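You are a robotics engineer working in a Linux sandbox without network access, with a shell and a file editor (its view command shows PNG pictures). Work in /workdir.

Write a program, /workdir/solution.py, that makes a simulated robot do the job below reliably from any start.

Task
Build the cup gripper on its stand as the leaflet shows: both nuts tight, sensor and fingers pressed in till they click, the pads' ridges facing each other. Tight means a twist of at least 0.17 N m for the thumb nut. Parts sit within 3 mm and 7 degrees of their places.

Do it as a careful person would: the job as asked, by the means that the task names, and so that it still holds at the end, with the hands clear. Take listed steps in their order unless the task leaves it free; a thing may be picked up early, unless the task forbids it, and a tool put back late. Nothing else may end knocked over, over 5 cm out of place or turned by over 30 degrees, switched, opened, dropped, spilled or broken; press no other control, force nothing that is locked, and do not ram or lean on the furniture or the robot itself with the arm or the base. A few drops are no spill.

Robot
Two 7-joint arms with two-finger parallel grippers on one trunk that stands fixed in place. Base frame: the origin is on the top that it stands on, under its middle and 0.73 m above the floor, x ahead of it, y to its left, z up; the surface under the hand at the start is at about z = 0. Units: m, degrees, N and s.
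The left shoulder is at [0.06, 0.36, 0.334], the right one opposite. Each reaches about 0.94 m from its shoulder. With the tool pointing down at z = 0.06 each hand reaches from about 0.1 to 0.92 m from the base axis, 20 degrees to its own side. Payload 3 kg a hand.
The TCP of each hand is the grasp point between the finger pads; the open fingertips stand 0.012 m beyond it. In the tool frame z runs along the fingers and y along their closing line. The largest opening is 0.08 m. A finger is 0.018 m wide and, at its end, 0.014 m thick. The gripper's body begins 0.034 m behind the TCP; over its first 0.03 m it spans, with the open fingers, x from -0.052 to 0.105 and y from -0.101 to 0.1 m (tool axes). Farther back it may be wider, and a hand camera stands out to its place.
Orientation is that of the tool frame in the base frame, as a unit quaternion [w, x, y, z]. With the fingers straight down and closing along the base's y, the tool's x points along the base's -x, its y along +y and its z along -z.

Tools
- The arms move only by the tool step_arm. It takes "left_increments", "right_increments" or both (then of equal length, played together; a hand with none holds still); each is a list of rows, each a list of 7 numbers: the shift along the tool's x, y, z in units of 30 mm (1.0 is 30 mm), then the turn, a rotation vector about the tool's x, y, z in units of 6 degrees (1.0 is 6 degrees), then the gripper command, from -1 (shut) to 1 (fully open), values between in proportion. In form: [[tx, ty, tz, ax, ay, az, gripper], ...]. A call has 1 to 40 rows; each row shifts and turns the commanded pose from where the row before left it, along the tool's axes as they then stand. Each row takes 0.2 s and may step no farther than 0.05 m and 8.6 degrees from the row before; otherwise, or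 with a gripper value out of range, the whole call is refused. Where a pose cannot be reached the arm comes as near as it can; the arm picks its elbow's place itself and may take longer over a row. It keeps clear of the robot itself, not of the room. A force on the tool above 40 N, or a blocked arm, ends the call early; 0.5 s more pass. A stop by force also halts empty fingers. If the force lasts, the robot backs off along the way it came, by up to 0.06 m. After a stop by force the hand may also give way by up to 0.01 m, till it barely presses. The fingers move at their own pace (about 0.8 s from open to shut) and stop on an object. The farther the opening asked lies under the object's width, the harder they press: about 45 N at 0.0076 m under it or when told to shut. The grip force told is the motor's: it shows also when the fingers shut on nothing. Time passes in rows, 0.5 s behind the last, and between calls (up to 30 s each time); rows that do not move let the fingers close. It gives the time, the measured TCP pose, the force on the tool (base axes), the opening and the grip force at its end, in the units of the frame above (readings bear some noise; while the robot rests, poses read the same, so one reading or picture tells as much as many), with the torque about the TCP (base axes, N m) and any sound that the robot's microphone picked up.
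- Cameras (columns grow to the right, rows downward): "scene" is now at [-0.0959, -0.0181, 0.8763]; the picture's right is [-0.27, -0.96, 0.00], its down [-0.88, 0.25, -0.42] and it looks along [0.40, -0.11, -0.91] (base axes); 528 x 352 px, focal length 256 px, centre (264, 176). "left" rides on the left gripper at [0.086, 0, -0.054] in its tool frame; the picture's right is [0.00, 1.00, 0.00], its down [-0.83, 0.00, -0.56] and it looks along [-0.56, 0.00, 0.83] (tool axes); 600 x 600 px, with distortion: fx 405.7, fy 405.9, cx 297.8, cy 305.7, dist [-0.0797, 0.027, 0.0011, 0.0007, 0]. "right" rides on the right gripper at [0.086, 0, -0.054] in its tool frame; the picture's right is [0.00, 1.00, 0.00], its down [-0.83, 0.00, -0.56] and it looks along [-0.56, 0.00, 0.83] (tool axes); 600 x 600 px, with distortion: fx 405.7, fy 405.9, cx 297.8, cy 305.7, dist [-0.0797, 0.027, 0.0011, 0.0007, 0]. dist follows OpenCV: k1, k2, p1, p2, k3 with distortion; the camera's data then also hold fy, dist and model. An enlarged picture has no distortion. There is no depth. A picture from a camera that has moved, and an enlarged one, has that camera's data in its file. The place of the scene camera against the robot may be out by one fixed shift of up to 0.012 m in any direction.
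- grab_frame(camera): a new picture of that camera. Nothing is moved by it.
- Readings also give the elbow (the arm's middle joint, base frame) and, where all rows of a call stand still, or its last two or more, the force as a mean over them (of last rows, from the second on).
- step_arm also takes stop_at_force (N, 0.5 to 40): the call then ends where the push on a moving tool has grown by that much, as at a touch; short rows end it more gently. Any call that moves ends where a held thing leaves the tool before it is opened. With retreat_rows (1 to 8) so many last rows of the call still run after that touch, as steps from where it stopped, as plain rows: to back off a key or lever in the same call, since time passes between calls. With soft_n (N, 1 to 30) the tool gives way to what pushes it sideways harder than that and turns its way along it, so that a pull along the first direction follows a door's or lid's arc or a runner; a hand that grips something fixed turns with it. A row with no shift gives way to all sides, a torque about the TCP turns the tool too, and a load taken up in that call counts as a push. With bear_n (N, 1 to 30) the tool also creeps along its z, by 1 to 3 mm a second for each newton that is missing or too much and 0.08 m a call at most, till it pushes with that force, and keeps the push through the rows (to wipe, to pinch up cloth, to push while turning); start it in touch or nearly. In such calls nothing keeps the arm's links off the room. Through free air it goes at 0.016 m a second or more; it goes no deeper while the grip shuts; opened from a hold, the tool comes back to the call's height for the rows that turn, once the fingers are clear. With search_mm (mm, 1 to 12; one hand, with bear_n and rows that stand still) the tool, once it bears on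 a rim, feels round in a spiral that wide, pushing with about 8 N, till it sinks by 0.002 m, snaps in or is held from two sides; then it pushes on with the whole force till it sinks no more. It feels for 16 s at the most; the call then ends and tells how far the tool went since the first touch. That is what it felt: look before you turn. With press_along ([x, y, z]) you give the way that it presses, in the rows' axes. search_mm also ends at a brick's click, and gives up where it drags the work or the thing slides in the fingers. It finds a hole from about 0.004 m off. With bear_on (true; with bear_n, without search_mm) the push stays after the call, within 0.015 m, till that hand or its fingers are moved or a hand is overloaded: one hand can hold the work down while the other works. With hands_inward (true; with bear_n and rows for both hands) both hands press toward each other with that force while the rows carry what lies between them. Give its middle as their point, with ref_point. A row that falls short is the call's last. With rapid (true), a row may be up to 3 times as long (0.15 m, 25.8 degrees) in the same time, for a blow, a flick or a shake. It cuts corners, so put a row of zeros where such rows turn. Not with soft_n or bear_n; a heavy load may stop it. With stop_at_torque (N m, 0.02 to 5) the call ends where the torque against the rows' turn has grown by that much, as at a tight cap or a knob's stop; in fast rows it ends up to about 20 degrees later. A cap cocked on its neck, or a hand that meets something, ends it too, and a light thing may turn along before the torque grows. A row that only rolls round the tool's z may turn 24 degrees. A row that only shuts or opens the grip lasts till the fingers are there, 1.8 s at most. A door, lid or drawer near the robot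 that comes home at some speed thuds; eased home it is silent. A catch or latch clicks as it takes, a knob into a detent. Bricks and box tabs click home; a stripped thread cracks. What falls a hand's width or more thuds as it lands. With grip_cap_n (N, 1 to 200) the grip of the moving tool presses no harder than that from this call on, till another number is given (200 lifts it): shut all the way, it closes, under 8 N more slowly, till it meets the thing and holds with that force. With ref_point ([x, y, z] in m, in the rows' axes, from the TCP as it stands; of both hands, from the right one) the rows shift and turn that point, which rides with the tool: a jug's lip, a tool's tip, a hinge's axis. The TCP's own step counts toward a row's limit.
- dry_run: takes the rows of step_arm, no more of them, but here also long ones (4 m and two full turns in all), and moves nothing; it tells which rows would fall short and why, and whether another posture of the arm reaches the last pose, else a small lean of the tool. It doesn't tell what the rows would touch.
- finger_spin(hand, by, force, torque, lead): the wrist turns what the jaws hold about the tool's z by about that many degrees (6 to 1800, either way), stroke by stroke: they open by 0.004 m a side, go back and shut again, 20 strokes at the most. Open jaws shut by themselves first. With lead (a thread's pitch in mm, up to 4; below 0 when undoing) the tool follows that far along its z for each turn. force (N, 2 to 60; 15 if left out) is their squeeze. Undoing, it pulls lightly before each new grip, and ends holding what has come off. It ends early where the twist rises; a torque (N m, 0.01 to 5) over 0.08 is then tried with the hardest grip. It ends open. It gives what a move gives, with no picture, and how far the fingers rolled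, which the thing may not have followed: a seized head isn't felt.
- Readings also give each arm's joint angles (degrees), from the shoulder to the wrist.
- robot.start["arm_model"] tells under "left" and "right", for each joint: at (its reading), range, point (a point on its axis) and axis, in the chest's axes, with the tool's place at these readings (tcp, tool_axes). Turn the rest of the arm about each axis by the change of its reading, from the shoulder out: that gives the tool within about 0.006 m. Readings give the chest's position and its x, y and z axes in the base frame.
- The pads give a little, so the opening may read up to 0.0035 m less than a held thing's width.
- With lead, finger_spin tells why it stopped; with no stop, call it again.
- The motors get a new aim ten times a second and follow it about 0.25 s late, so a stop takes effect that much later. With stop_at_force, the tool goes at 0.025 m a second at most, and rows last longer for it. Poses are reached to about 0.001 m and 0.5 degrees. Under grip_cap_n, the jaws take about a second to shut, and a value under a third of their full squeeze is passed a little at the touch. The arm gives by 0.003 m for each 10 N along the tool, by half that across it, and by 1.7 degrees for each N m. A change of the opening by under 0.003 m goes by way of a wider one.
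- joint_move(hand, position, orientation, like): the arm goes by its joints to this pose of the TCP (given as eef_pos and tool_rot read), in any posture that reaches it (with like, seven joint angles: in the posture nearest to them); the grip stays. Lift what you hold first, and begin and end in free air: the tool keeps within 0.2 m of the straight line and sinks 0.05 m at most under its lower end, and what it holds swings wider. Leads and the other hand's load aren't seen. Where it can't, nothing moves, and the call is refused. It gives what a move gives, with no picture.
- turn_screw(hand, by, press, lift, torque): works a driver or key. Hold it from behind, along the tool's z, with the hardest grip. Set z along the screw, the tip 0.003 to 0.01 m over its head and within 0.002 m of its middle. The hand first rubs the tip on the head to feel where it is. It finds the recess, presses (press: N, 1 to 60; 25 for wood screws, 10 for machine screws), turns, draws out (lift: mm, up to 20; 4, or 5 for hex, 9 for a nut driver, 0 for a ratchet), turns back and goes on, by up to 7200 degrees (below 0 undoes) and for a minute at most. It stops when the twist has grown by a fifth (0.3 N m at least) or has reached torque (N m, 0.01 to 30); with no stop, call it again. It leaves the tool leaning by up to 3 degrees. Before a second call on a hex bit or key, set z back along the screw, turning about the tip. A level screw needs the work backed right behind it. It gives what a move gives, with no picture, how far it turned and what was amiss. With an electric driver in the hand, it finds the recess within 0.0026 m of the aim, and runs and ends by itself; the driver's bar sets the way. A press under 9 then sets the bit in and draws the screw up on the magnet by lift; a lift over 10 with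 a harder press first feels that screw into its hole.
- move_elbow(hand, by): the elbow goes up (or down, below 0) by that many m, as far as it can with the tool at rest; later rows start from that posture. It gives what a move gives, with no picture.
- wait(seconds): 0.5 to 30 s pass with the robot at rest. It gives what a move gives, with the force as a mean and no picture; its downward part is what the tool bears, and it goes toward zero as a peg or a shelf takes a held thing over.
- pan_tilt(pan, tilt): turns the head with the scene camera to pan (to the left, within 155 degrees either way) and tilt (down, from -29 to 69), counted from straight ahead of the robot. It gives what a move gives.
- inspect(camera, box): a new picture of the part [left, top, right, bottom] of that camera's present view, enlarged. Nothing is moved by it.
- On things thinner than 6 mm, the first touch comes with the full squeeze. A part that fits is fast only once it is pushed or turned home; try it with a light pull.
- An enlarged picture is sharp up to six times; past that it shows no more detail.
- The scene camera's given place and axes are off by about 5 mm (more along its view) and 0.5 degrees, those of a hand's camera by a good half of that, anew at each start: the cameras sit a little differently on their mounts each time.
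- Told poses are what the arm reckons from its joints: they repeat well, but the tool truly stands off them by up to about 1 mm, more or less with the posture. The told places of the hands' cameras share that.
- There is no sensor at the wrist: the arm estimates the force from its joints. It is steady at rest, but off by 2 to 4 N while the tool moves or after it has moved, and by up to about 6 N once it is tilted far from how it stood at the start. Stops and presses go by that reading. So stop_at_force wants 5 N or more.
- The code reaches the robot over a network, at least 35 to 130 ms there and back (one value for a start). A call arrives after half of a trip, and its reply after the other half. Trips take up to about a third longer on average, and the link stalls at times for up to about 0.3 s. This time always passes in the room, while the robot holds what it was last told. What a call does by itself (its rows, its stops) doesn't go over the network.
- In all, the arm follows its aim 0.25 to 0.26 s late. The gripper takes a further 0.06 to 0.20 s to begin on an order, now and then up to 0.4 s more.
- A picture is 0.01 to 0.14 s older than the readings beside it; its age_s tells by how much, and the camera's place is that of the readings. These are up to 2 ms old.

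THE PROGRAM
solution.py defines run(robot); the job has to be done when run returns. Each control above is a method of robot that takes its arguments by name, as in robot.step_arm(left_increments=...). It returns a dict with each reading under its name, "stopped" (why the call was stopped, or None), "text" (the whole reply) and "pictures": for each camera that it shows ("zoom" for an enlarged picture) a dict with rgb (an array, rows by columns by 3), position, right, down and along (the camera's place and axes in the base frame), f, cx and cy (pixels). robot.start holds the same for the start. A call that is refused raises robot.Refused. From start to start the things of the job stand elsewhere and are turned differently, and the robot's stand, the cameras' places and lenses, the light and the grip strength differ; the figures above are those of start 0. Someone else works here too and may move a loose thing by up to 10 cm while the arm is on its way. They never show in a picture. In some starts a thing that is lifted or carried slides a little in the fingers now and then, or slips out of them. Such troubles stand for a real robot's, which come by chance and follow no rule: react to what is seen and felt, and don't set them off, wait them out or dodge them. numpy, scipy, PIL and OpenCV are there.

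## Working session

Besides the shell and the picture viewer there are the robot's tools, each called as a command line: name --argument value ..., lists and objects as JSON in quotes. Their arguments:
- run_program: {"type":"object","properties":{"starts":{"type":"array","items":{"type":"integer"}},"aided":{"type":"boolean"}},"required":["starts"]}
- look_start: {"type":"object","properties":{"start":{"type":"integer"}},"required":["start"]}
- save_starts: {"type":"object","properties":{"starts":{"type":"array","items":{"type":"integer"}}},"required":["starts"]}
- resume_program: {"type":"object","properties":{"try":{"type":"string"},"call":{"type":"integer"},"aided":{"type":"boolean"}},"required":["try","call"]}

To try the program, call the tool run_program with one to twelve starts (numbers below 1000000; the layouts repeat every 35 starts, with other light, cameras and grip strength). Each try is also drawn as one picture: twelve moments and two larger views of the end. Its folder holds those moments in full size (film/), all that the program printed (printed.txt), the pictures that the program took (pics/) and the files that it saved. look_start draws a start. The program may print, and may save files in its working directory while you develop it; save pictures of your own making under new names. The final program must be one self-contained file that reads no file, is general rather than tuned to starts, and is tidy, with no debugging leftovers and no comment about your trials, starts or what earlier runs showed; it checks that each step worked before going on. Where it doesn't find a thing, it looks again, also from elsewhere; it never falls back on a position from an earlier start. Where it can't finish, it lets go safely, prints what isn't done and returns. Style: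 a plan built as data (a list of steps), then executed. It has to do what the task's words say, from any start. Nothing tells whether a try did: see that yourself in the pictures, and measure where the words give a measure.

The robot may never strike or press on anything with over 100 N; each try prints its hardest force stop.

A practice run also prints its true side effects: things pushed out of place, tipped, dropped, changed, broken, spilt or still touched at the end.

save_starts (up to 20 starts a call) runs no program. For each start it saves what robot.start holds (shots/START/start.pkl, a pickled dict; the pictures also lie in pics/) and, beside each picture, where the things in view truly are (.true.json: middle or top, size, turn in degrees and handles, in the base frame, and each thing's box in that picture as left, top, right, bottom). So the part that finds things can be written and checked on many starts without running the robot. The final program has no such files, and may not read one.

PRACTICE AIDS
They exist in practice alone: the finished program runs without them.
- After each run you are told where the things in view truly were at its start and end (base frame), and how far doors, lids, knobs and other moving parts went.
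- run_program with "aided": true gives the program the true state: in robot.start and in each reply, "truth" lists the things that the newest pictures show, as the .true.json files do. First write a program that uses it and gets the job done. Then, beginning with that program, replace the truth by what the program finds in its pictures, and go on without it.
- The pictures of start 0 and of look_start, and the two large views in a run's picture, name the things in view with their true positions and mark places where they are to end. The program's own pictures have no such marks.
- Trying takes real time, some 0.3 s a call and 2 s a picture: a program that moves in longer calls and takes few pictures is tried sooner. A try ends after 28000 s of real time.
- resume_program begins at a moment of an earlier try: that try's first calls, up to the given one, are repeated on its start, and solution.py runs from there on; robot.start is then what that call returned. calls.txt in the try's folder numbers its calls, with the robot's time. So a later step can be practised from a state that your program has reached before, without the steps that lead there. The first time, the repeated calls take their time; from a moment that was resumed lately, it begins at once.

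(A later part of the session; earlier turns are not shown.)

```bash
cd /workdir; cat src/30_vision.py src/35_detect.py
```

```text
# ------------------------------------------------------------------ vision

def sample(image, pixels):
    """The image at sub-pixel places; zero outside of it."""
    flat = pixels.reshape(-1, 2).astype(np.float32)
    padded = np.zeros((-(-len(flat) // 1024) * 1024 or 1024, 2), np.float32)
    padded[:len(flat)] = flat
    values = cv2.remap(image, padded.reshape(-1, 1024, 2), None, cv2.INTER_LINEAR)
    return values.reshape(len(padded), -1)[:len(flat)].reshape(pixels.shape[:-1] + image.shape[2:])


class View:
    """An enlarged picture (free of distortion) and the frame of the camera that took it."""

    def __init__(self, picture, pose):
        self.rgb, self.pose = picture["rgb"], pose
        self.f, self.centre = picture["f"], np.array([picture["cx"], picture["cy"]]) - 0.5
        self.size = np.array(self.rgb.shape[1::-1])
        self.cache = {}

    @property
    def eye(self):
        return self.pose[:3, 3]

    def project(self, points):
        local = (points - self.eye) @ self.pose[:3, :3]
        return self.centre + self.f * local[..., :2] / np.maximum(local[..., 2:], 1.0)

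    def on_level(self, pixels, z):
        rays = np.c_[(pixels - self.centre) / self.f, np.ones(len(pixels))] @ self.pose[:3, :3].T
        return self.eye + rays * ((z - self.eye[2]) / np.minimum(rays[:, 2], -0.05))[:, None]

    def inside(self, pixels, margin=3):
        return np.all((pixels >= margin) & (pixels < self.size - 1 - margin), axis=-1)

    def scale(self, point):
        """Pixels to the millimetre at that point."""
        return self.f / max((point - self.eye) @ self.pose[:3, 2], 1.0)

    def tones(self, blur):
        """Logarithmic brightness, redness and blueness."""
        if ("tones", blur) not in self.cache:
            red, green, blue = cv2.split(np.log(cv2.GaussianBlur(self.rgb.astype(np.float32), (0, 0), blur) + 10))
            self.cache["tones", blur] = cv2.merge([(red + green + blue) / 3, red - green, blue - green])
        return self.cache["tones", blur]

    def tensor(self, blur):
        """Products of the colour gradient, scaled so that a step of one gives about one."""
        if ("tensor", blur) not in self.cache:
            tones = self.tones(blur) * np.float32([1, 2, 1.5]) * (2.5 * np.hypot(blur, 0.9) / 8)
            gx, gy = cv2.Sobel(tones, -1, 1, 0), cv2.Sobel(tones, -1, 0, 1)
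            self.cache["tensor", blur] = cv2.merge([np.sum(g, axis=2) for g in (gx * gx, gx * gy, gy * gy)])
        return self.cache["tensor", blur]

    def edge_map(self, blur):
        """Saturated edge strength, with the doubled angle of the edge's normal."""
        if ("edges", blur) not in self.cache:
            xx, xy, yy = cv2.split(self.tensor(blur))
            self.cache["edges", blur] = cv2.merge([xx - yy, 2 * xy]) / (xx + yy + EDGE_CONTRAST ** 2)[..., None]
        return self.cache["edges", blur]

    def outline(self, shape, pose, screens=()):
        """The shape's edges that show here: their points (shape's frame), pixels and normals."""
        points, tangents = shape.edges(apply(inv(pose), self.eye))
        world = apply(pose, points)
        pixels = self.project(world)
        way = unit(self.project(apply(pose, points + 0.1 * tangents)) - pixels)
        keep = self.inside(pixels) & ~hidden(world, self.eye, screens)
        return points[keep], pixels[keep], np.c_[way[:, 1], -way[:, 0]][keep]

    def support(self, pixels, normals, blur):
        """How well edges at these pixels are borne out, from -1 to 1."""
        doubled = np.stack([normals[:, 0] ** 2 - normals[:, 1] ** 2, 2 * normals[:, 0] * normals[:, 1]], axis=-1)
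        return np.sum(sample(self.edge_map(blur), pixels) * doubled, axis=-1)

    def nearest_edges(self, pixels, normals, reach):
        """For each pixel the way along its normal to the best edge within reach, and that edge's weight."""
        steps = np.arange(-np.ceil(reach) - 1, np.ceil(reach) + 1.1, 0.5)
        xx, xy, yy = np.moveaxis(sample(self.tensor(1.2), pixels[:, None] + normals[:, None] * steps[:, None]), 2, 0)
        nx, ny = normals[:, :1], normals[:, 1:]
        across = np.maximum(xx * nx * nx + 2 * xy * nx * ny + yy * ny * ny, 0)
        strength = np.sqrt(across)
        before, here, after = strength[:, :-2], strength[:, 1:-1], strength[:, 2:]
        weight = (across / (xx + yy + EDGE_CONTRAST ** 2))[:, 1:-1] ** 2 * ((here >= before) & (here > after))
        merit = weight * np.sqrt(here) * np.exp(-(steps[1:-1] / reach) ** 2)
        best = np.arange(len(pixels)), merit.argmax(axis=1)
        bend = np.minimum(before[best] - 2 * here[best] + after[best], -1e-9)
        return steps[1:-1][best[1]] + np.clip(0.25 * (before[best] - after[best]) / bend, -0.5, 0.5), weight[best]


def edge_score(view, shape, pose, screens=(), tolerance=0.4):
    """The share of the shape's edges that the picture shows within the tolerance."""
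    _, pixels, normals = view.outline(shape, pose, screens)
    if len(pixels) < 20:
        return 0.0
    reach = max(1.0, tolerance * view.scale(apply(pose, shape.middle)))
    way, weight = view.nearest_edges(pixels, normals, reach)
    return float(np.mean(np.sqrt(weight) * (abs(way) <= reach)))


def search(view, shape, poses, ways, reach, step, screens=(), keep=4):
    """Shifts each pose over a grid along two directions; gives the best (score, pose) pairs."""
    ticks = np.arange(-reach, reach + step / 2, step)
    shifts = np.stack(np.meshgrid(ticks, ticks), axis=-1).reshape(-1, 2) @ np.asarray(ways, float)
    blur = max(1.0, round(0.6 * step * view.scale(apply(poses[0], shape.middle)) * 2) / 2)
    found = []
    for pose in poses:
        points, _, normals = view.outline(shape, pose, screens)
        if len(points) >= 20:
            some = slice(None, None, 1 + len(points) // 220)
            pixels = view.project(apply(pose, points[some]) + shifts[:, None])
            scores = view.support(pixels, normals[some], blur).mean(axis=1)
            found.append((float(scores.max()), frame(shifts[scores.argmax()]) @ pose))
    return sorted(found, key=lambda pair: -pair[0])[:keep]


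def edge_equations(view, shape, pose, screens, reach):
    """Weighted linear equations for small twists of the shape and of the camera."""
    points, pixels, normals = view.outline(shape, pose, screens)
    if len(points) < 10:
        return np.zeros((0, 6)), np.zeros((0, 6)), np.zeros(0)
    reach = max(1.5, reach * view.scale(apply(pose, shape.middle)))
    way, weight = view.nearest_edges(pixels, normals, reach)
    weight = np.sqrt(weight / (1 + (2.5 * way / reach) ** 2)) * 2 / reach
    local = apply(inv(view.pose) @ pose, points)
    slope = np.c_[normals, -np.sum(normals * local[:, :2], axis=1) / local[:, 2]] * view.f / local[:, 2:]
    own = slope @ view.pose[:3, :3].T @ pose[:3, :3]
    of_shape = np.c_[own, np.radians(np.cross(points, own))]
    of_camera = -np.c_[slope, np.radians(np.cross(local, slope))]
    return of_shape * weight[:, None], of_camera * weight[:, None], way * weight


def fit(views, shape, pose, spread, reaches=(1.5, 1.0, 0.7, 0.5, 0.35, 0.35)):
    """Moves the pose till its edges meet those in the (view, screens) pairs.

    `spread` tells how far each of the six freedoms of the shape's frame may be off."""
    start, stiffness = pose, 1 / np.maximum(spread, 1e-4)
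    for reach in reaches:
        parts = [edge_equations(view, shape, pose, screens, reach) for view, screens in views]
        rows = np.vstack([0.3 * part[0] for part in parts] + [np.diag(stiffness)])
        values = np.concatenate([0.3 * part[2] for part in parts] + [stiffness * offset(pose, start)])
        pose = pose @ twist(np.linalg.lstsq(rows, values, rcond=None)[0])
    return pose


def fit_along(views, shape, pose, spread, run):
    """Fits a shape that may have gone as far as `run` along its x. Gives its pose and how well it shows."""
    def score(guess):
        return np.mean([edge_score(view, shape, guess, screens) for view, screens in views])

    def best(starts):
        return max((fit(views, shape, start, spread, (1, 0.7, 0.5, 0.35, 0.35)) for start in starts), key=score)

    found = best(pose @ level(x) for x in np.arange(-run, run + 0.1))
    if run and score(found) < 0.6:
        found = best(pose @ level(offset(pose, found)[0], y) for y in (-1, 0, 1))
    return found, score(found)
# ---------------------------------------------------------- finding things

MAT_REDNESS = -0.26
FLAT = np.eye(3)[:2]
RAISED = 5.0
BALL = at_height(np.vstack([circle(radius) for radius in (1.2, 0.9, 0.6, 0.3, 0.05)]), 0)


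@dataclass(frozen=True)
class Looks:
    """Redness and blueness, brightness against the mat, and the turn after which a thing looks the same.

    `gain` makes up for edges that are too fine to show well."""
    chroma: tuple
    brightness: tuple = (-9, 9)
    period: float = 180
    gain: float = 1.0


GREY = (0, 0)
LOOKS = dict(
    stand=Looks(GREY), rail=Looks(GREY, (-9, 0)), holder=Looks((0.23, -0.34)), notebook=Looks(GREY, (-9, 0)),
    disc=Looks((-0.55, 0.5)), ring=Looks((-0.86, -0.5)), motor=Looks((0.85, 0)),
    cover=Looks(GREY, (-0.35, 9)), slide=Looks(GREY, (-0.45, 9), 360), finger=Looks(GREY, (-9, 0.3)),
    pad=Looks((0.68, -0.75), period=360), stop=Looks((0.18, -1.35)), nut=Looks((0.22, -0.9), period=0),
    pinion=Looks(GREY, (0.2, 9), 22.5, 1.5), sensor=Looks(GREY, (-0.6, 9), 0),
)
LYING = dict(sensor=[twist((0, 0, 7, 0, 90, 0))])
SAME_EITHER_WAY_UP = ("disc", "ring", "pinion", "stop", "cover")


def period_of(kind, pose):
    return 360 if is_tipped(pose) else LOOKS[kind].period


def right_way_up(kind, pose):
    """The pose; turned over if it is upside down and that makes no difference to the part."""
    flip = kind in SAME_EITHER_WAY_UP and pose[2, 2] < 0
    return pose @ twist((0, 0, 2 * SHAPES[kind].middle[2], 180, 0, 0)) if flip else pose


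@dataclass(eq=False)
class Thing:
    kind: str
    pose: np.ndarray
    score: float = 0.0

    @property
    def shape(self):
        return SHAPES[self.kind]

    @property
    def solid(self):
        return self.shape, self.pose

    @property
    def middle(self):
        return apply(self.pose, self.shape.middle)

    @property
    def corners(self):
        return apply(self.pose, self.shape.corners)

    @property
    def cloud(self):
        return apply(self.pose, self.shape.cloud)

    @property
    def bottom(self):
        return lowest(self.shape, self.pose)

    def seen_from(self, carrier):
        """The thing in the base frame, where its own pose is told in the frame of what carries it."""
        return Thing(self.kind, carrier @ self.pose, self.score)


def colours(view):
    """The view's tones, with the brightness told against the mat and the colour cast taken out."""
    if "colours" not in view.cache:
        tones = view.tones(1.0)
        mat = tones[(tones[..., 1] < -0.12) & (tones[..., 1] > -0.45) & (abs(tones[..., 2]) < 0.15)]
        usual = np.median(mat, axis=0) if len(mat) > tones.size / 30 else (4.7, MAT_REDNESS, 0)
        view.cache["colours"] = tones - np.float32(usual) + np.float32((0, MAT_REDNESS, 0))
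    return view.cache["colours"]


def likeness(view, looks):
    """For each pixel, from 0 to 1, how well it suits these looks. Glare may wash a colour out."""
    if looks not in view.cache:
        brightness, chroma = colours(view)[..., 0], colours(view)[..., 1:]
        own = np.float32(looks.chroma)
        strength = np.clip(chroma @ own / (own @ own + 1e-6), 0.5, 1.15)
        miss = norm(chroma - strength[..., None] * own, axis=2) / (0.13 + 0.06 * norm(own))
        lit = np.minimum(brightness - looks.brightness[0], looks.brightness[1] - brightness)
        view.cache[looks] = np.float32(np.clip(lit / 0.2 + 0.5, 0, 1) / (1 + miss ** 6))
    return view.cache[looks]


def footprint(shape, pose, cell):
    """A filter that answers 1 to the shape's outline seen from above with nothing like it around."""
    half = int(shape.radius / cell) + 5
    inner = np.zeros((2 * half + 1,) * 2, np.uint8)
    for solid in shape.solids:
        cells = (apply(pose, solid.corners)[:, 1::-1] / cell + half) * 16
        cv2.fillConvexPoly(inner, cv2.convexHull(np.int32(cells)), 1, shift=4)
    near, far = (cv2.dilate(inner, cv2.getStructuringElement(cv2.MORPH_ELLIPSE, (size, size))) for size in (3, 9 if cell < 3 else 7))
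    core = cv2.erode(inner, np.ones((2, 2), np.uint8))
    return np.float32(core / core.sum() - 0.9 * (far - near) / (far - near).sum())


def turns(shape, period):
    """Yaws that lie close enough together for a coarse search."""
    return np.linspace(0, period, max(1, round(period * shape.radius / 450)), endpoint=False)


def blobs(view, kind, rest, bounds, count):
    """Poses within the bounds at which the picture has the thing's colour in about its outline."""
    shape, frame_of_view = SHAPES[kind], rectangle(0, view.size[0], 0, view.size[1])
    cell = np.clip(shape.radius / 12, 2, 5)
    centred = frame(-apply(rest, shape.middle) * (1, 1, 0)) @ rest
    height = np.median(apply(rest, shape.cloud)[:, 2]) * 1.3
    reach = view.on_level(frame_of_view, height)[:, :2]
    low, high = np.maximum(reach.min(axis=0), bounds[0]), np.minimum(reach.max(axis=0), bounds[1])
    if np.any(high < low + 10 * cell):
        return []
    xs, ys = (np.arange(low[i], high[i], cell) for i in (0, 1))
    pixels = view.project(np.stack(np.broadcast_arrays(xs[:, None], ys, height), axis=-1))
    plan = sample(likeness(view, LOOKS[kind]), pixels)
    if plan.sum() < 10:
        return []
    yaws = turns(shape, period_of(kind, rest))
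    answers = np.array([cv2.filter2D(plan, -1, footprint(shape, level(yaw=yaw) @ centred, cell), borderType=0)
                        for yaw in yaws])
    best, found = answers.max(axis=0), []
    while len(found) < count and best.max() > 0.42:
        i, j = np.unravel_index(best.argmax(), best.shape)
        found.append(level(xs[i], ys[j], 0, yaws[answers[:, i, j].argmax()]) @ centred)
        cv2.circle(best, (int(j), int(i)), int(0.5 * shape.radius / cell) + 3, 0, -1)
    return found


def turned(pose, shape, yaw):
    """The pose, turned about the upright through the shape's middle."""
    pivot = frame(apply(pose, shape.middle))
    return pivot @ level(yaw=yaw) @ inv(pivot) @ pose


def likely_yaws(shape, period):
    """Turns to try from a coarse guess: all round for a small thing, a few degrees for a long one."""
    fine = 80 / shape.radius
    if shape.radius < 50:
        return np.linspace(0, period, max(4, round(period / fine / 3)), endpoint=False) if period else [0]
    return np.add.outer(np.arange(0, period, 180), np.arange(-5, 6) * fine).ravel()


def pin_down(view, kind, pose, screens, reach, yaws=None):
    """The thing where its edges fit best near that pose, with a score from 0 to 1."""
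    shape, period = SHAPES[kind], period_of(kind, pose)
    nearby = apply(pose, shape.middle) + (shape.radius + reach) * BALL
    screens = [screen for screen in screens if hidden(nearby, view.eye, [screen]).any()]
    yaws = likely_yaws(shape, period) if yaws is None else yaws
    best = Thing(kind, pose)
    for _, guess in search(view, shape, [turned(pose, shape, yaw) for yaw in yaws], FLAT, reach, 1.4, screens, 1 + (period > 180)):
        guess = fit([(view, screens)], shape, guess, leeway(pose, 5, 0.5, 9 if period else 0), (2, 1.4, 1, 0.7, 0.5))
        score = rating(view, kind, guess, screens)
        if score > best.score:
            best = Thing(kind, guess, score)
    return best


def silhouette(view, shape, pose):
    mask = np.zeros(view.rgb.shape[:2], np.uint8)
    for solid in shape.solids:
        pixels = np.clip(view.project(apply(pose, solid.corners)), -5000, 5000)
        cv2.fillConvexPoly(mask, cv2.convexHull(np.int32(16 * pixels)), 1, shift=4)
    return mask


def showing(view, shape, pose, screens):
    """The share of the shape that lies in the picture with nothing before it."""
    points = apply(pose, shape.cloud[::1 + len(shape.cloud) // 300])
    return np.mean(view.inside(view.project(points)) & ~hidden(points, view.eye, screens))


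def rating(view, kind, pose, screens):
    """How well both the edges and the colour bear out a thing at this pose; 0 where too little of it shows."""
    shape, like = SHAPES[kind], likeness(view, LOOKS[kind])
    shown = showing(view, shape, pose, screens)
    if shown < 0.5:
        return 0.0
    away = cv2.distanceTransform(1 - silhouette(view, shape, pose), cv2.DIST_L2, 3) / view.scale(apply(pose, shape.middle))
    score = edge_score(view, shape, pose, screens, 0.5) * min(1.0, like[away == 0].mean() / 0.6) * (0.5 + 0.5 * shown)
    if lowest(shape, pose) < RAISED:
        on_mat = np.mean(colours(view)[(away > 2) & (away < 30), 1] < MAT_REDNESS / 2)
        score *= (1 - like[(away > 2) & (away < 7)].mean()) * min(1.0, on_mat / 0.3)
    return score * LOOKS[kind].gain


def is_gone(view, thing, screens):
    """Whether the picture shows the thing's place without the thing's colour on it."""
    if showing(view, *thing.solid, screens) < 0.8:
        return False
    return likeness(view, LOOKS[thing.kind])[silhouette(view, *thing.solid) > 0].mean() < 0.25


def detect(view, kind, screens, bounds, count=4, rests=()):
    """Where the view may show things of this kind on the table, lying as they usually do or in one of those `rests`."""
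    shape, found = SHAPES[kind], []
    for rest in rests or [np.eye(4)] + LYING.get(kind, []):
        guesses = [pose for pose in blobs(view, kind, rest, bounds, count + 4)
                   if not hidden(apply(pose, [shape.middle]), view.eye, screens)[0]]
        found += [pin_down(view, kind, pose, screens, 7 + shape.radius / 15) for pose in guesses[:count]]
    return found


def detect_perched_sensor(view, supports, screens):
    """Where the view may show the sensor standing on another thing. Its dark red lens gives it away."""
    brightness, redness, blueness = cv2.split(colours(view))
    lenses = np.uint8((redness > 0.25) & (abs(blueness) < 0.25) & (brightness < -0.3))
    _, _, stats, centres = cv2.connectedComponentsWithStats(lenses)
    found = []
    for support in supports:
        areas = stats[:, cv2.CC_STAT_AREA] / view.scale(support.middle) ** 2
        tops = apply(support.pose, support.shape.tops(4))
        for z in np.unique(np.round(tops[:, 2])):
            there = tops[abs(tops[:, 2] - z) < 0.6, :2]
            for x, y, _ in view.on_level(centres[(areas > 6) & (areas < 70)], z + SHAPES["sensor"].high[2]):
                if norm(there - (x, y), axis=1).min() < 7:
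                    found.append(pin_down(view, "sensor", level(x, y, z), screens, 2))
    return found


def weight(thing):
    """A large thing is less likely to be seen by chance than a small one with the same score."""
    return thing.score * (1 + thing.shape.radius / 100)


def without_rivals(view, things):
    """Of things of one colour that claim the same pixels, only the best."""
    kept = {}
    for thing in sorted(things, key=weight, reverse=True):
        mask = silhouette(view, *thing.solid)
        if not any(np.sum(mask & taken) > 0.35 * min(mask.sum(), taken.sum()) for other, taken in kept.items()
                   if norm(np.subtract(LOOKS[other.kind].chroma, LOOKS[thing.kind].chroma)) < 0.5):
            kept[thing] = mask
    return list(kept)


def detect_leaflet(view, screens):
    """The leaflet stands like a tent at the far side of the table, and faces the robot."""
    shape, ridge_level = SHAPES["leaflet"], frame(axes=np.roll(np.eye(3), 1, axis=0))
    poses = [level(660, y, 0, yaw) @ ridge_level for y in (-240, 0, 240) for yaw in range(-106, -73, 4)]
    found = []
    for _, pose in search(view, shape, poses, FLAT, 132, 6, screens):
        pose = fit([(view, screens)], shape, pose, (20, 2, 20, 0, 9, 0), (14, 10, 7, 5, 4, 3))
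        found.append(Thing("leaflet", pose, edge_score(view, shape, pose, screens, 4)))
    return max(found, key=lambda thing: thing.score, default=Thing("leaflet", np.eye(4)))
```

```bash
cd /workdir; cat src/37_locate.py src/40_arm.py src/50_room.py
```

```text
# ------------------------------------------------- finding a part that fell

HIGHEST_REST = 135.0
FREE = (4, 4, 4, 12, 12, 12)
STEEP = [SHAPES["leaflet"], *TRUNK.values()]


def novelty(view, kind, screens):
    """Two masks: what looks like that kind though no known thing explains it, and where it may be hidden or mimicked."""
    like = likeness(view, LOOKS[kind]) > 0.5
    novel, covered = like.copy(), np.zeros_like(like)
    for body, pose in screens:
        for solid in body.solids:
            mask = silhouette(view, Body([solid]), pose)
            covered |= mask > 0
            if mask.any() and (body in STEEP or like[mask > 0].mean() > 0.3):
                novel &= cv2.dilate(mask, np.ones((5, 5))) == 0
    return cv2.morphologyEx(np.uint8(novel), cv2.MORPH_OPEN, np.ones((3, 3))), np.uint8(covered | like)


def suspects(view, kind, screens, bounds):
    """What may be a stray part of that kind: how well its size suits, and the line of sight to it (two points)."""
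    _, _, stats, centres = cv2.connectedComponentsWithStats(novelty(view, kind, screens)[0])
    found = []
    for area, foot, head in zip(stats[1:, cv2.CC_STAT_AREA], *(view.on_level(centres[1:], z) for z in (0, HIGHEST_REST))):
        size = area / (1.1 * SHAPES[kind].radius * view.scale(foot)) ** 2
        if 0.12 < size < 5 and within(foot, bounds):
            found.append((min(size, 1 / size), np.array([foot, head])))
    view.cache.clear()
    return found


def plumb_line(thing):
    return np.array([(*thing.middle[:2], z) for z in (0, HIGHEST_REST)])


def cross(a, b):
    """Whether two lines of sight meet."""
    return norm(np.linspace(*a, 30) - np.linspace(*b, 30), axis=1).min() < 15


def attraction(view, kind, screens, point):
    """A map that is 1 on what is novel and 1/2 where the part may hide, and that slopes away from both."""
    novel, possible = (cv2.distanceTransform(1 - mask, cv2.DIST_L2, 3) / view.scale(point)
                       for mask in novelty(view, kind, screens))
    return np.maximum(1 / (1 + np.minimum(novel, 1e4) / 4), 0.5 / (1 + np.minimum(possible, 1e4) / 4))


def covering_poses(views, kind, sight, count=24):
    """Poses near the line of sight in which the part covers what is novel in all the (view, screens) pairs."""
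    shape, chance = SHAPES[kind], np.random.default_rng(0)
    points = chance.choice(shape.cloud, 60) - shape.middle
    maps = [(view, attraction(view, kind, screens, sight[0])) for view, screens in views]

    def merit(states):
        world = states[:, None, :3] + points @ Rotation.from_rotvec(states[:, 3:]).inv().as_matrix()
        return (np.mean([sample(values, view.project(world)).mean(axis=1) for view, values in maps], axis=0)
                + 0.03 * np.minimum(world[..., 2].min(axis=1), 0))

    places = np.linspace(*sight, 4000) + chance.normal(0, shape.radius / 4, (4000, 3))
    states = np.c_[places, Rotation.random(4000, chance).as_rotvec()]
    merits = merit(states)
    for stride in np.geomspace(0.5, 0.02, 70):
        trials = states + stride * chance.normal(size=states.shape) * np.repeat((shape.radius / 2, 1), 3)
        gains = merit(trials) - merits
        states[gains > 0], merits = trials[gains > 0], merits + np.maximum(gains, 0)
        best = np.argsort(-merits)[:max(150, int(0.88 * len(merits)))]
        states, merits = states[best], merits[best]
    poses = []
    for state in states:
        pose = right_way_up(kind, frame(state[:3], rotation(np.degrees(state[3:]))) @ frame(-shape.middle))
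        if len(poses) < count and not any(near(pose, other, 4, 12) for other in poses):
            poses.append(pose)
    return poses


@functools.lru_cache
def all_rests(kind):
    """The ways in which a part can lie on the table."""
    shape, found = SHAPES[kind], {}
    period = 1 if isinstance(shape.solids[0], Cylinder) else LOOKS[kind].period
    for x, y, z, _ in ConvexHull(shape.corners).equations:
        pose = aligning((x, y, z), (0, 0, -1))
        pose = lifted(pose, -lowest(shape, pose))
        corners, centre = apply(pose, shape.corners), apply(pose, shape.cloud.mean(axis=0))
        feet = cv2.convexHull(np.float32(corners[corners[:, 2] < 0.3, :2]))
        if cv2.pointPolygonTest(feet, centre[:2], True) > 0 and not (kind in SAME_EITHER_WAY_UP and z > 0.5):
            found.setdefault((round(z, 1), round(np.degrees(np.arctan2(y, x))) % period * (abs(z) < 0.999)), pose)
    return list(found.values())


def grounded(shape, pose):
    """The pose, set flat on the table if it is all but so."""
    middle = frame(apply(pose, shape.middle))
    flat = middle @ aligning(pose[:3, :3] @ np.round(pose[2, :3]), (0, 0, 1)) @ inv(middle) @ pose
    flat = lifted(flat, -lowest(shape, flat))
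    return flat if abs(apply(flat, shape.corners) - apply(pose, shape.corners)).max() < 2 else pose


def locate(views, kind, sight, guesses):
    """The part, lying in any way, near the line of sight or at one of the guessed poses; with a score from 0 to 1."""
    shape = SHAPES[kind]

    def fitted(pose):
        pose = grounded(shape, fit(views, shape, pose, FREE, (3, 2.5, 2, 1.5, 1, 0.7, 0.5, 0.5)))
        return Thing(kind, pose, np.mean(sorted(rating(view, kind, pose, screens) for view, screens in views)[-2:]))

    def score(pose):
        return sum(edge_score(view, shape, pose, screens, 1) for view, screens in views)

    bounds = sight[0, :2] + (2 * shape.radius + 80) * np.array([[-1], [1]])
    guesses = guesses + [thing.pose for view, screens in views for thing in detect(view, kind, screens, bounds, 1, all_rests(kind))]
    best = max(map(fitted, covering_poses(views, kind, sight) + guesses), key=weight)
    spun = max((best.pose @ level(yaw=yaw) for yaw in range(0, 360, 4)), key=score)
    return max(best, fitted(spun), key=weight)
# -------------------------------------------------------------------- arms

POINTING_DOWN = np.diag([-1.0, 1.0, -1.0, 1.0])
FULL_OPENING = 80.0
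FINGERTIP = 12.0
PAD = 18.0
RELEASE = 5.0
ROW_UNITS = (30, 30, 30, 6, 6, 6)
MOST_ROWS = 40
JOINT_MARGINS = (6, 6, 6, 3, 6, 6, 8)


class Setback(Exception):
    """Something did not go as planned. `stray` is a part that may no longer be where it was thought to be."""

    def __init__(self, text, stray=None):
        super().__init__(text)
        self.stray = stray


class NoWay(Setback):
    """A hand cannot get to a pose or a part. It has not set out."""


def hand_pose(x, y, z, yaw, tilt=0.0):
    """The tool pointing down. Its camera looks along `yaw`, and more steeply with `tilt`."""
    return level(x, y, z, yaw) @ POINTING_DOWN @ twist((0, 0, 0, 0, tilt, 0))


@functools.lru_cache
def jaws(opening):
    """The fingers and the palm, in the tool's frame."""
    return Body([box(half_x, half_y, top, tip, y=side * (opening / 2 + half_y)) for side in (-1, 1)
                 for half_x, half_y, top, tip in ((9, 7.25, -6, FINGERTIP), (11, 10.5, -34, -6))]
                + [box(21, 103, -100, -34)])


@functools.lru_cache
def whole_hand(opening):
    """The jaws with the box behind them, the camera and the wrist."""
    return Body(jaws(opening).solids + [box(17, 21, -80, -33, x=-37), box(44, 24, -100, -40, x=65),
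                                        Prism(circle(75, corners=12), -300, -100)])


def backed(tool, distance):
    """The tool's pose, drawn back along its fingers."""
    return tool @ level(z=-distance)


def line(start, goal, stride=40.0):
    """Poses along a straight line, without the start."""
    step = offset(start, goal)
    count = int(np.ceil(max(norm(step[:3]) / stride, norm(step[3:]) / 7.5, 1e-6)))
    return [start @ twist(step * (i + 1) / count) for i in range(count)]


def camera_frame(picture):
    axes = np.c_[picture["right"], picture["down"], picture["along"]]
    return frame(1000 * np.asarray(picture["position"]), Rotation.from_matrix(axes).as_matrix())


class Chain:
    """The joints of one arm."""

    def __init__(self, model, chest):
        self.rest, self.range = np.array(model["at"]), np.array(model["range"])
        self.points = 1000 * (np.array(model["point"]) + chest)
        self.axes = unit(np.array(model["axis"]))
        self.tool = frame(1000 * (np.array(model["tcp"]) + chest), np.array(model["tool_axes"]).T)
        self.base = self.points[0, :2]

    def forward(self, joints):
        """The tool's frame, and a point and the direction of each joint's axis."""
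        turn, shift, points, axes = np.eye(3), np.zeros(3), [], []
        for point, axis, angle in zip(self.points, self.axes, joints - self.rest):
            points.append(turn @ point + shift)
            axes.append(turn @ axis)
            turn = turn @ rotation(axis * angle)
            shift = points[-1] - turn @ point
        return frame(shift, turn) @ self.tool, np.array(points), np.array(axes)

    def links(self, joints):
        """Roomy (body, pose) pairs round the upper arm, the forearm and the hand."""
        tool, points, _ = self.forward(joints)
        pairs = []
        for a, b, radius in ((points[1], points[3], 115), (points[3], points[5], 100), (points[5], points[6], 75)):
            link = Body([Prism(circle(radius, corners=8), -80, norm(b - a) + 80)])
            pairs.append((link, frame(a) @ aligning((0, 0, 1), b - a)))
        return pairs + [(whole_hand(FULL_OPENING), tool)]

    def bearing(self, pose):
        x, y = pose[:2, 3] - self.base
        return np.degrees(np.arctan2(y, x))

    def solve(self, pose, near=None, swings=(0,)):
        """Joint angles for the pose: near the given ones, or else with the elbow as upright as can be. Or None."""
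        if near is not None:
            return self.converge(pose, near, 0)
        sense = np.sign(self.axes[0, 2])
        bearing = self.bearing(pose)
        roll = -sense * wrap(np.degrees(np.arctan2(-pose[0, 1], pose[1, 1])) - bearing)
        for swing in swings:
            seed = [sense * bearing - 70 * swing, -40 if swing else 10, 50 * swing, 165 if swing else 135,
                    80 * swing, 60 if swing else 35, roll - 90 * swing]
            seed[6] = self.range[6].mean() + wrap(seed[6] - self.range[6].mean())
            joints = self.converge(pose, np.array(seed, float), 0 if swing else 6)
            if joints is not None:
                return joints
        return None

    def converge(self, pose, joints, upright_turns):
        low, high = (self.range + np.outer(JOINT_MARGINS, (1, -1))).T
        joints = np.clip(joints, low, high)
        for turn in range(30):
            tool, points, axes = self.forward(joints)
            error = np.r_[(pose[:3, 3] - tool[:3, 3]) / 300, cv2.Rodrigues(pose[:3, :3] @ tool[:3, :3].T)[0][:, 0]]
            if turn >= upright_turns and norm(error) < 1e-3:
                return joints
            jacobian = np.r_[np.cross(axes, tool[:3, 3] - points).T / 300, axes.T]
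            wish = np.eye(7)[2] * -0.5 * np.radians(joints[2]) * (turn < upright_turns)
            for _ in range(2):
                inverse = jacobian.T @ inv(jacobian @ jacobian.T + 1e-3 * np.eye(6))
                step = np.degrees(inverse @ error + wish - inverse @ jacobian @ wish)
                stuck = ((joints <= low) & (step < 0)) | ((joints >= high) & (step > 0))
                if not stuck.any():
                    break
                jacobian = jacobian * ~stuck
            joints = np.clip(joints + step * min(1.0, 20 / max(abs(step).max(), 1e-6)), low, high)
        return None


class Arm:
    """One arm with its gripper and camera. `aim` is the pose that it was last told to take.

    Each arm is a little off in its own way, so each keeps the pose at which it has found the `stand`.
    `shunned` holds the poses that it has lately failed to take."""

    def __init__(self, robot, name):
        self.robot, self.name = robot, name
        self.chain = Chain(robot.start["arm_model"][name], np.array(robot.start["chest position"]))
        self.side = 1 if name == "left" else -1
        self.lens, self.clicked = robot.start["pictures"][name], False
        self.read(robot.start)
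        self.aim, self.opening, self.load, self.still = self.pose, FULL_OPENING, None, True
        self.stand, self.shunned = None, []
        self.mount = inv(self.pose) @ camera_frame(self.lens)
        self.parking = level(*self.chain.base, 0, 60 * self.side) @ hand_pose(420, 0, 380, 0)

    def read(self, reply):
        w, x, y, z = reply[self.name + "_tool_rot"]
        self.pose = frame(1000 * np.array(reply[self.name + "_eef_pos"]), Rotation.from_quat([x, y, z, w]).as_matrix())
        self.width = 1000 * reply[self.name + "_width"]
        self.joints = np.array(reply[self.name + "_joint angles"])
        self.force, self.torque = np.array(reply[self.name + "_contact_force"]), np.array(reply[self.name + "_ft_torque"])
        self.clicked |= any(sound in str(reply.get("heard")) for sound in ("snap", "click"))
        self.text = reply["text"]  # dev
        self.reply = reply  # dev
        return reply

    def call(self, control, **arguments):
        try:
            reply = getattr(self.robot, control)(**arguments)
        except self.robot.Refused as refusal:
            raise Setback(f"the robot refused: {refusal}") from refusal
        self.still = control == "wait"
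        return self.read(reply)

    def rows(self, poses):
        grip = float(np.clip(2 * self.opening / FULL_OPENING - 1, -1, 1))
        steps = [offset(a, b) / ROW_UNITS for a, b in zip([self.aim] + poses, poses)]
        return {self.name + "_increments": [[*step.tolist(), grip] for step in steps]}

    def play(self, poses, **options):
        """Steps through the poses, one row each. Tells whether it got to the last one.

        Rows only add up, so `aim` is drawn toward where the hand arrives in free air, lest it drift."""
        for first in range(0, len(poses), MOST_ROWS):
            some = poses[first:first + MOST_ROWS]
            stopped = self.call("step_arm", **self.rows(some), **options)["stopped"]
            error = offset(some[-1], self.pose)
            if stopped or norm(error[:3]) > 12 or norm(error[3:]) > 5:
                trace("   stop", self.name, (stopped or self.text[:200])[:110], error)  # dev
                self.aim = self.pose
                return False
            moved, self.aim = norm(some[-1][:3, 3] - self.aim[:3, 3]), some[-1]
            trace("   # err", self.name, round(moved), self.pose[:3, 3] - self.aim[:3, 3], self.force)  # dev
            if moved > 5 and norm(self.force) < 4.5:
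                self.aim = frame(0.4 * (self.pose[:3, 3] - self.aim[:3, 3])) @ self.aim
        return True

    def bear_down(self, force, **options):
        """Presses straight down with that force, and eases off."""
        self.call("step_arm", **self.rows([self.aim] * 8), bear_n=force, press_along=(-self.aim[2, :3]).tolist(), **options)
        trace("   bore", force, self.pose[:3, 3] - self.aim[:3, 3], self.force, self.text.split("time:")[0][:300])  # dev
        self.aim = self.pose

    def move(self, *goals, stride=40.0, **options):
        poses = [self.aim]
        for goal in goals:
            poses += line(poses[-1], goal, stride)
        return self.play(poses[1:], **options)

    def follow(self, path):
        """Moves along closely spaced poses in rows of full length."""
        kept = [self.aim]
        for pose, after in zip(path, path[1:]):
            if len(line(kept[-1], after)) > 1:
                kept.append(pose)
        return self.move(*kept[1:], path[-1])

    def can_follow(self, path):
        """Whether the robot finds that it can take the path without touching itself."""
        some = [path[int(i)] for i in np.linspace(0, len(path) - 1, min(len(path), MOST_ROWS))]
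        try:
            text = self.robot.dry_run(**self.rows(some))["text"]
        except self.robot.Refused:
            trace("   refused", sys.exc_info()[1])  # dev
            return False
        if "every row is in reach" not in text: trace("   dry", text[:400])  # dev
        return "every row is in reach" in text

    def settle(self, goal):
        """Goes to a pose nearby, and takes out some of the miss if friction leaves a large one."""
        if not self.move(goal, stride=10, stop_at_force=12):
            return False
        trace("   miss", self.pose[:3, 3] - goal[:3, 3])  # dev
        return abs(self.pose[2, 3] - goal[2, 3]) < 2 and (gap(self.pose, goal) < 0.6 or self.move(goal))

    def back_off(self):
        """Draws the open fingers back from what is between them, slowly at first."""
        self.move(backed(self.aim, 15), stride=4)
        self.move(backed(self.aim, 50), stride=20)

    def roll(self, centre, angle):
        """Moves the hand's axis onto that of `centre`, and rolls it to that angle from it."""
        now = yaw_of(inv(centre) @ self.aim)
        angles = np.linspace(now, angle, 1 + int(np.ceil(abs(angle - now) / 23)))
        return self.play([centre @ level(yaw=each) for each in angles])

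    def feels_twist(self, torque):
        """Turns what is between the jaws clockwise a little. Tells whether it took that twist."""
        stopped = self.call("finger_spin", hand=self.name, by=50, force=60, torque=torque, lead=THREAD_PITCH)["stopped"]
        self.aim, self.opening = self.pose, self.width
        trace("  spin", stopped, self.reply.get("fingers rolled"))  # dev
        return "rose to the torque" in str(stopped)

    def set_opening(self, opening, **options):
        self.opening = float(np.clip(opening, 0, FULL_OPENING))
        return self.play([self.aim], **options)

    def jump(self, pose):
        """Goes through free air by the joints. Tells whether it got there."""
        joints = self.chain.solve(pose)
        if joints is None:
            return False
        x, y, z, w = Rotation.from_matrix(pose[:3, :3]).as_quat().tolist()
        try:
            self.call("joint_move", hand=self.name, position=(pose[:3, 3] / 1000).tolist(),
                      orientation=[w, x, y, z], like=joints.tolist())
        except Setback:
            return False
        arrived = norm(offset(pose, self.pose)) < 4
        self.aim = pose if arrived else self.pose
        return arrived

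    def straighten(self):
        """Raises the elbow again, which sags aside on long ways. The tool stays where it is."""
        for _ in range(3):
            if abs(self.joints[2]) > 30:
                self.call("move_elbow", hand=self.name, by=0.3)
        if abs(self.joints[2]) > 60 and self.aim[2, 3] > 300 and not self.load:
            self.jump(self.aim)
        trace("   # joints", self.name, self.joints)  # dev

    def vantage(self, point, turn, tilt, distance):
        """The tool's pose from which the camera looks at the point, turned that far from the arm's own bearing."""
        tool = hand_pose(0, 0, 0, self.chain.bearing(frame(point)) + turn, tilt)
        return frame(point - apply(tool @ self.mount, (0, 0, distance))) @ tool

    def picture(self, corners):
        """An enlarged picture of that part of the hand camera's view, taken at rest."""
        if not self.still:
            self.call("wait", seconds=0.5)
        reply = self.robot.inspect(camera=self.name, box=[int(round(corner)) for corner in corners])
        return View(reply["pictures"]["zoom"], self.pose @ self.mount)

    def look(self, points, margin=6.0):
        """An enlarged picture that holds the points."""
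        local = apply(inv(self.pose @ self.mount), points)
        flat = local[:, :2] / np.maximum(local[:, 2:], 20)
        squared = np.minimum(np.sum(flat ** 2, axis=1, keepdims=True), 1.5)
        bent = flat * (1 + self.lens["dist"][0] * squared + self.lens["dist"][1] * squared ** 2)
        pixels = self.lens["f"] * bent + (self.lens["cx"], self.lens["cy"])
        size = self.lens["rgb"].shape[0]
        low, high = np.clip(pixels.min(axis=0), 0, size), np.clip(pixels.max(axis=0), 0, size)
        half = np.clip((high - low).max() / 2 + margin * self.lens["f"] / max(local[:, 2].mean(), 20), 50, size / 2)
        middle = np.clip((low + high) / 2, half, size - half)
        return self.picture(np.r_[middle - half, middle + half])

    def still_holds(self):
        return bool(self.load) and self.opening == 0 and self.width > self.load.grip.width - 5

    def screens(self):
        """What of the hand and its load may hide things from its camera."""
        return [(jaws(round(self.width)), self.pose)] + ([self.load.seen_from(self.pose).solid] if self.load else [])
# ------------------------------------------------------------ keeping clear

PLENTY = 12.0
MARGINS = dict(leaflet=5.0, notebook=3.0)
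LOOSE_MARGIN = 1.5
ROBOT_MARGIN = 6.0
CELL = 20.0


class Obstacles:
    """Points to keep clear of, each with the margin that it wants, and the x of the wall."""

    def __init__(self, arm, loose, fixed, wall):
        clouds = [(thing.cloud, MARGINS.get(thing.kind, LOOSE_MARGIN)) for thing in loose]
        clouds += [(thing.cloud, 0.0) for thing in fixed] + [(TRUNK[arm.name].cloud, ROBOT_MARGIN)]
        self.points = np.vstack([points for points, _ in clouds])
        self.margins = np.concatenate([np.full(len(points), margin) for points, margin in clouds])
        self.tree, self.wall = cKDTree(self.points), wall
        cells = np.round(self.points / CELL)
        _, firsts, self.cell_of = np.unique(cells @ (1e6, 1e3, 1), return_index=True, return_inverse=True)
        self.cells = cells[firsts] * CELL

    def room(self, *solids):
        """How far the (body, pose) pairs stay beyond all margins, up to PLENTY."""
        least, reach = PLENTY, PLENTY + ROBOT_MARGIN + CELL
        for body, pose in solids:
            back = inv(pose)
            cells = apply(back, self.cells)
            close = (abs(cells - body.middle) > body.high - body.middle + reach) @ np.ones(3) == 0
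            close[close] = body.distance(cells[close]) < reach
            if close.any():
                some = np.flatnonzero(close[self.cell_of])
                least = min(least, (body.distance(apply(back, self.points[some])) - self.margins[some]).min())
        return least

    def hand_room(self, tool, opening, load=None):
        """The room round the hand and the thing in it; below zero too where the hand would touch the table or the wall."""
        hand = whole_hand(round(opening))
        corners = apply(tool, hand.corners)
        if corners[:, 2].min() < 1.5 or corners[:, 0].max() > self.wall:
            return -1.0
        return self.room((hand, tool), *([load.seen_from(tool).solid] if load else []))

    def forearm_room(self, points):
        """The room round the arm from its elbow to its wrist, given the points of its joints."""
        return self.tree.query(np.linspace(points[3], points[5], 8))[0].min() - 62
```

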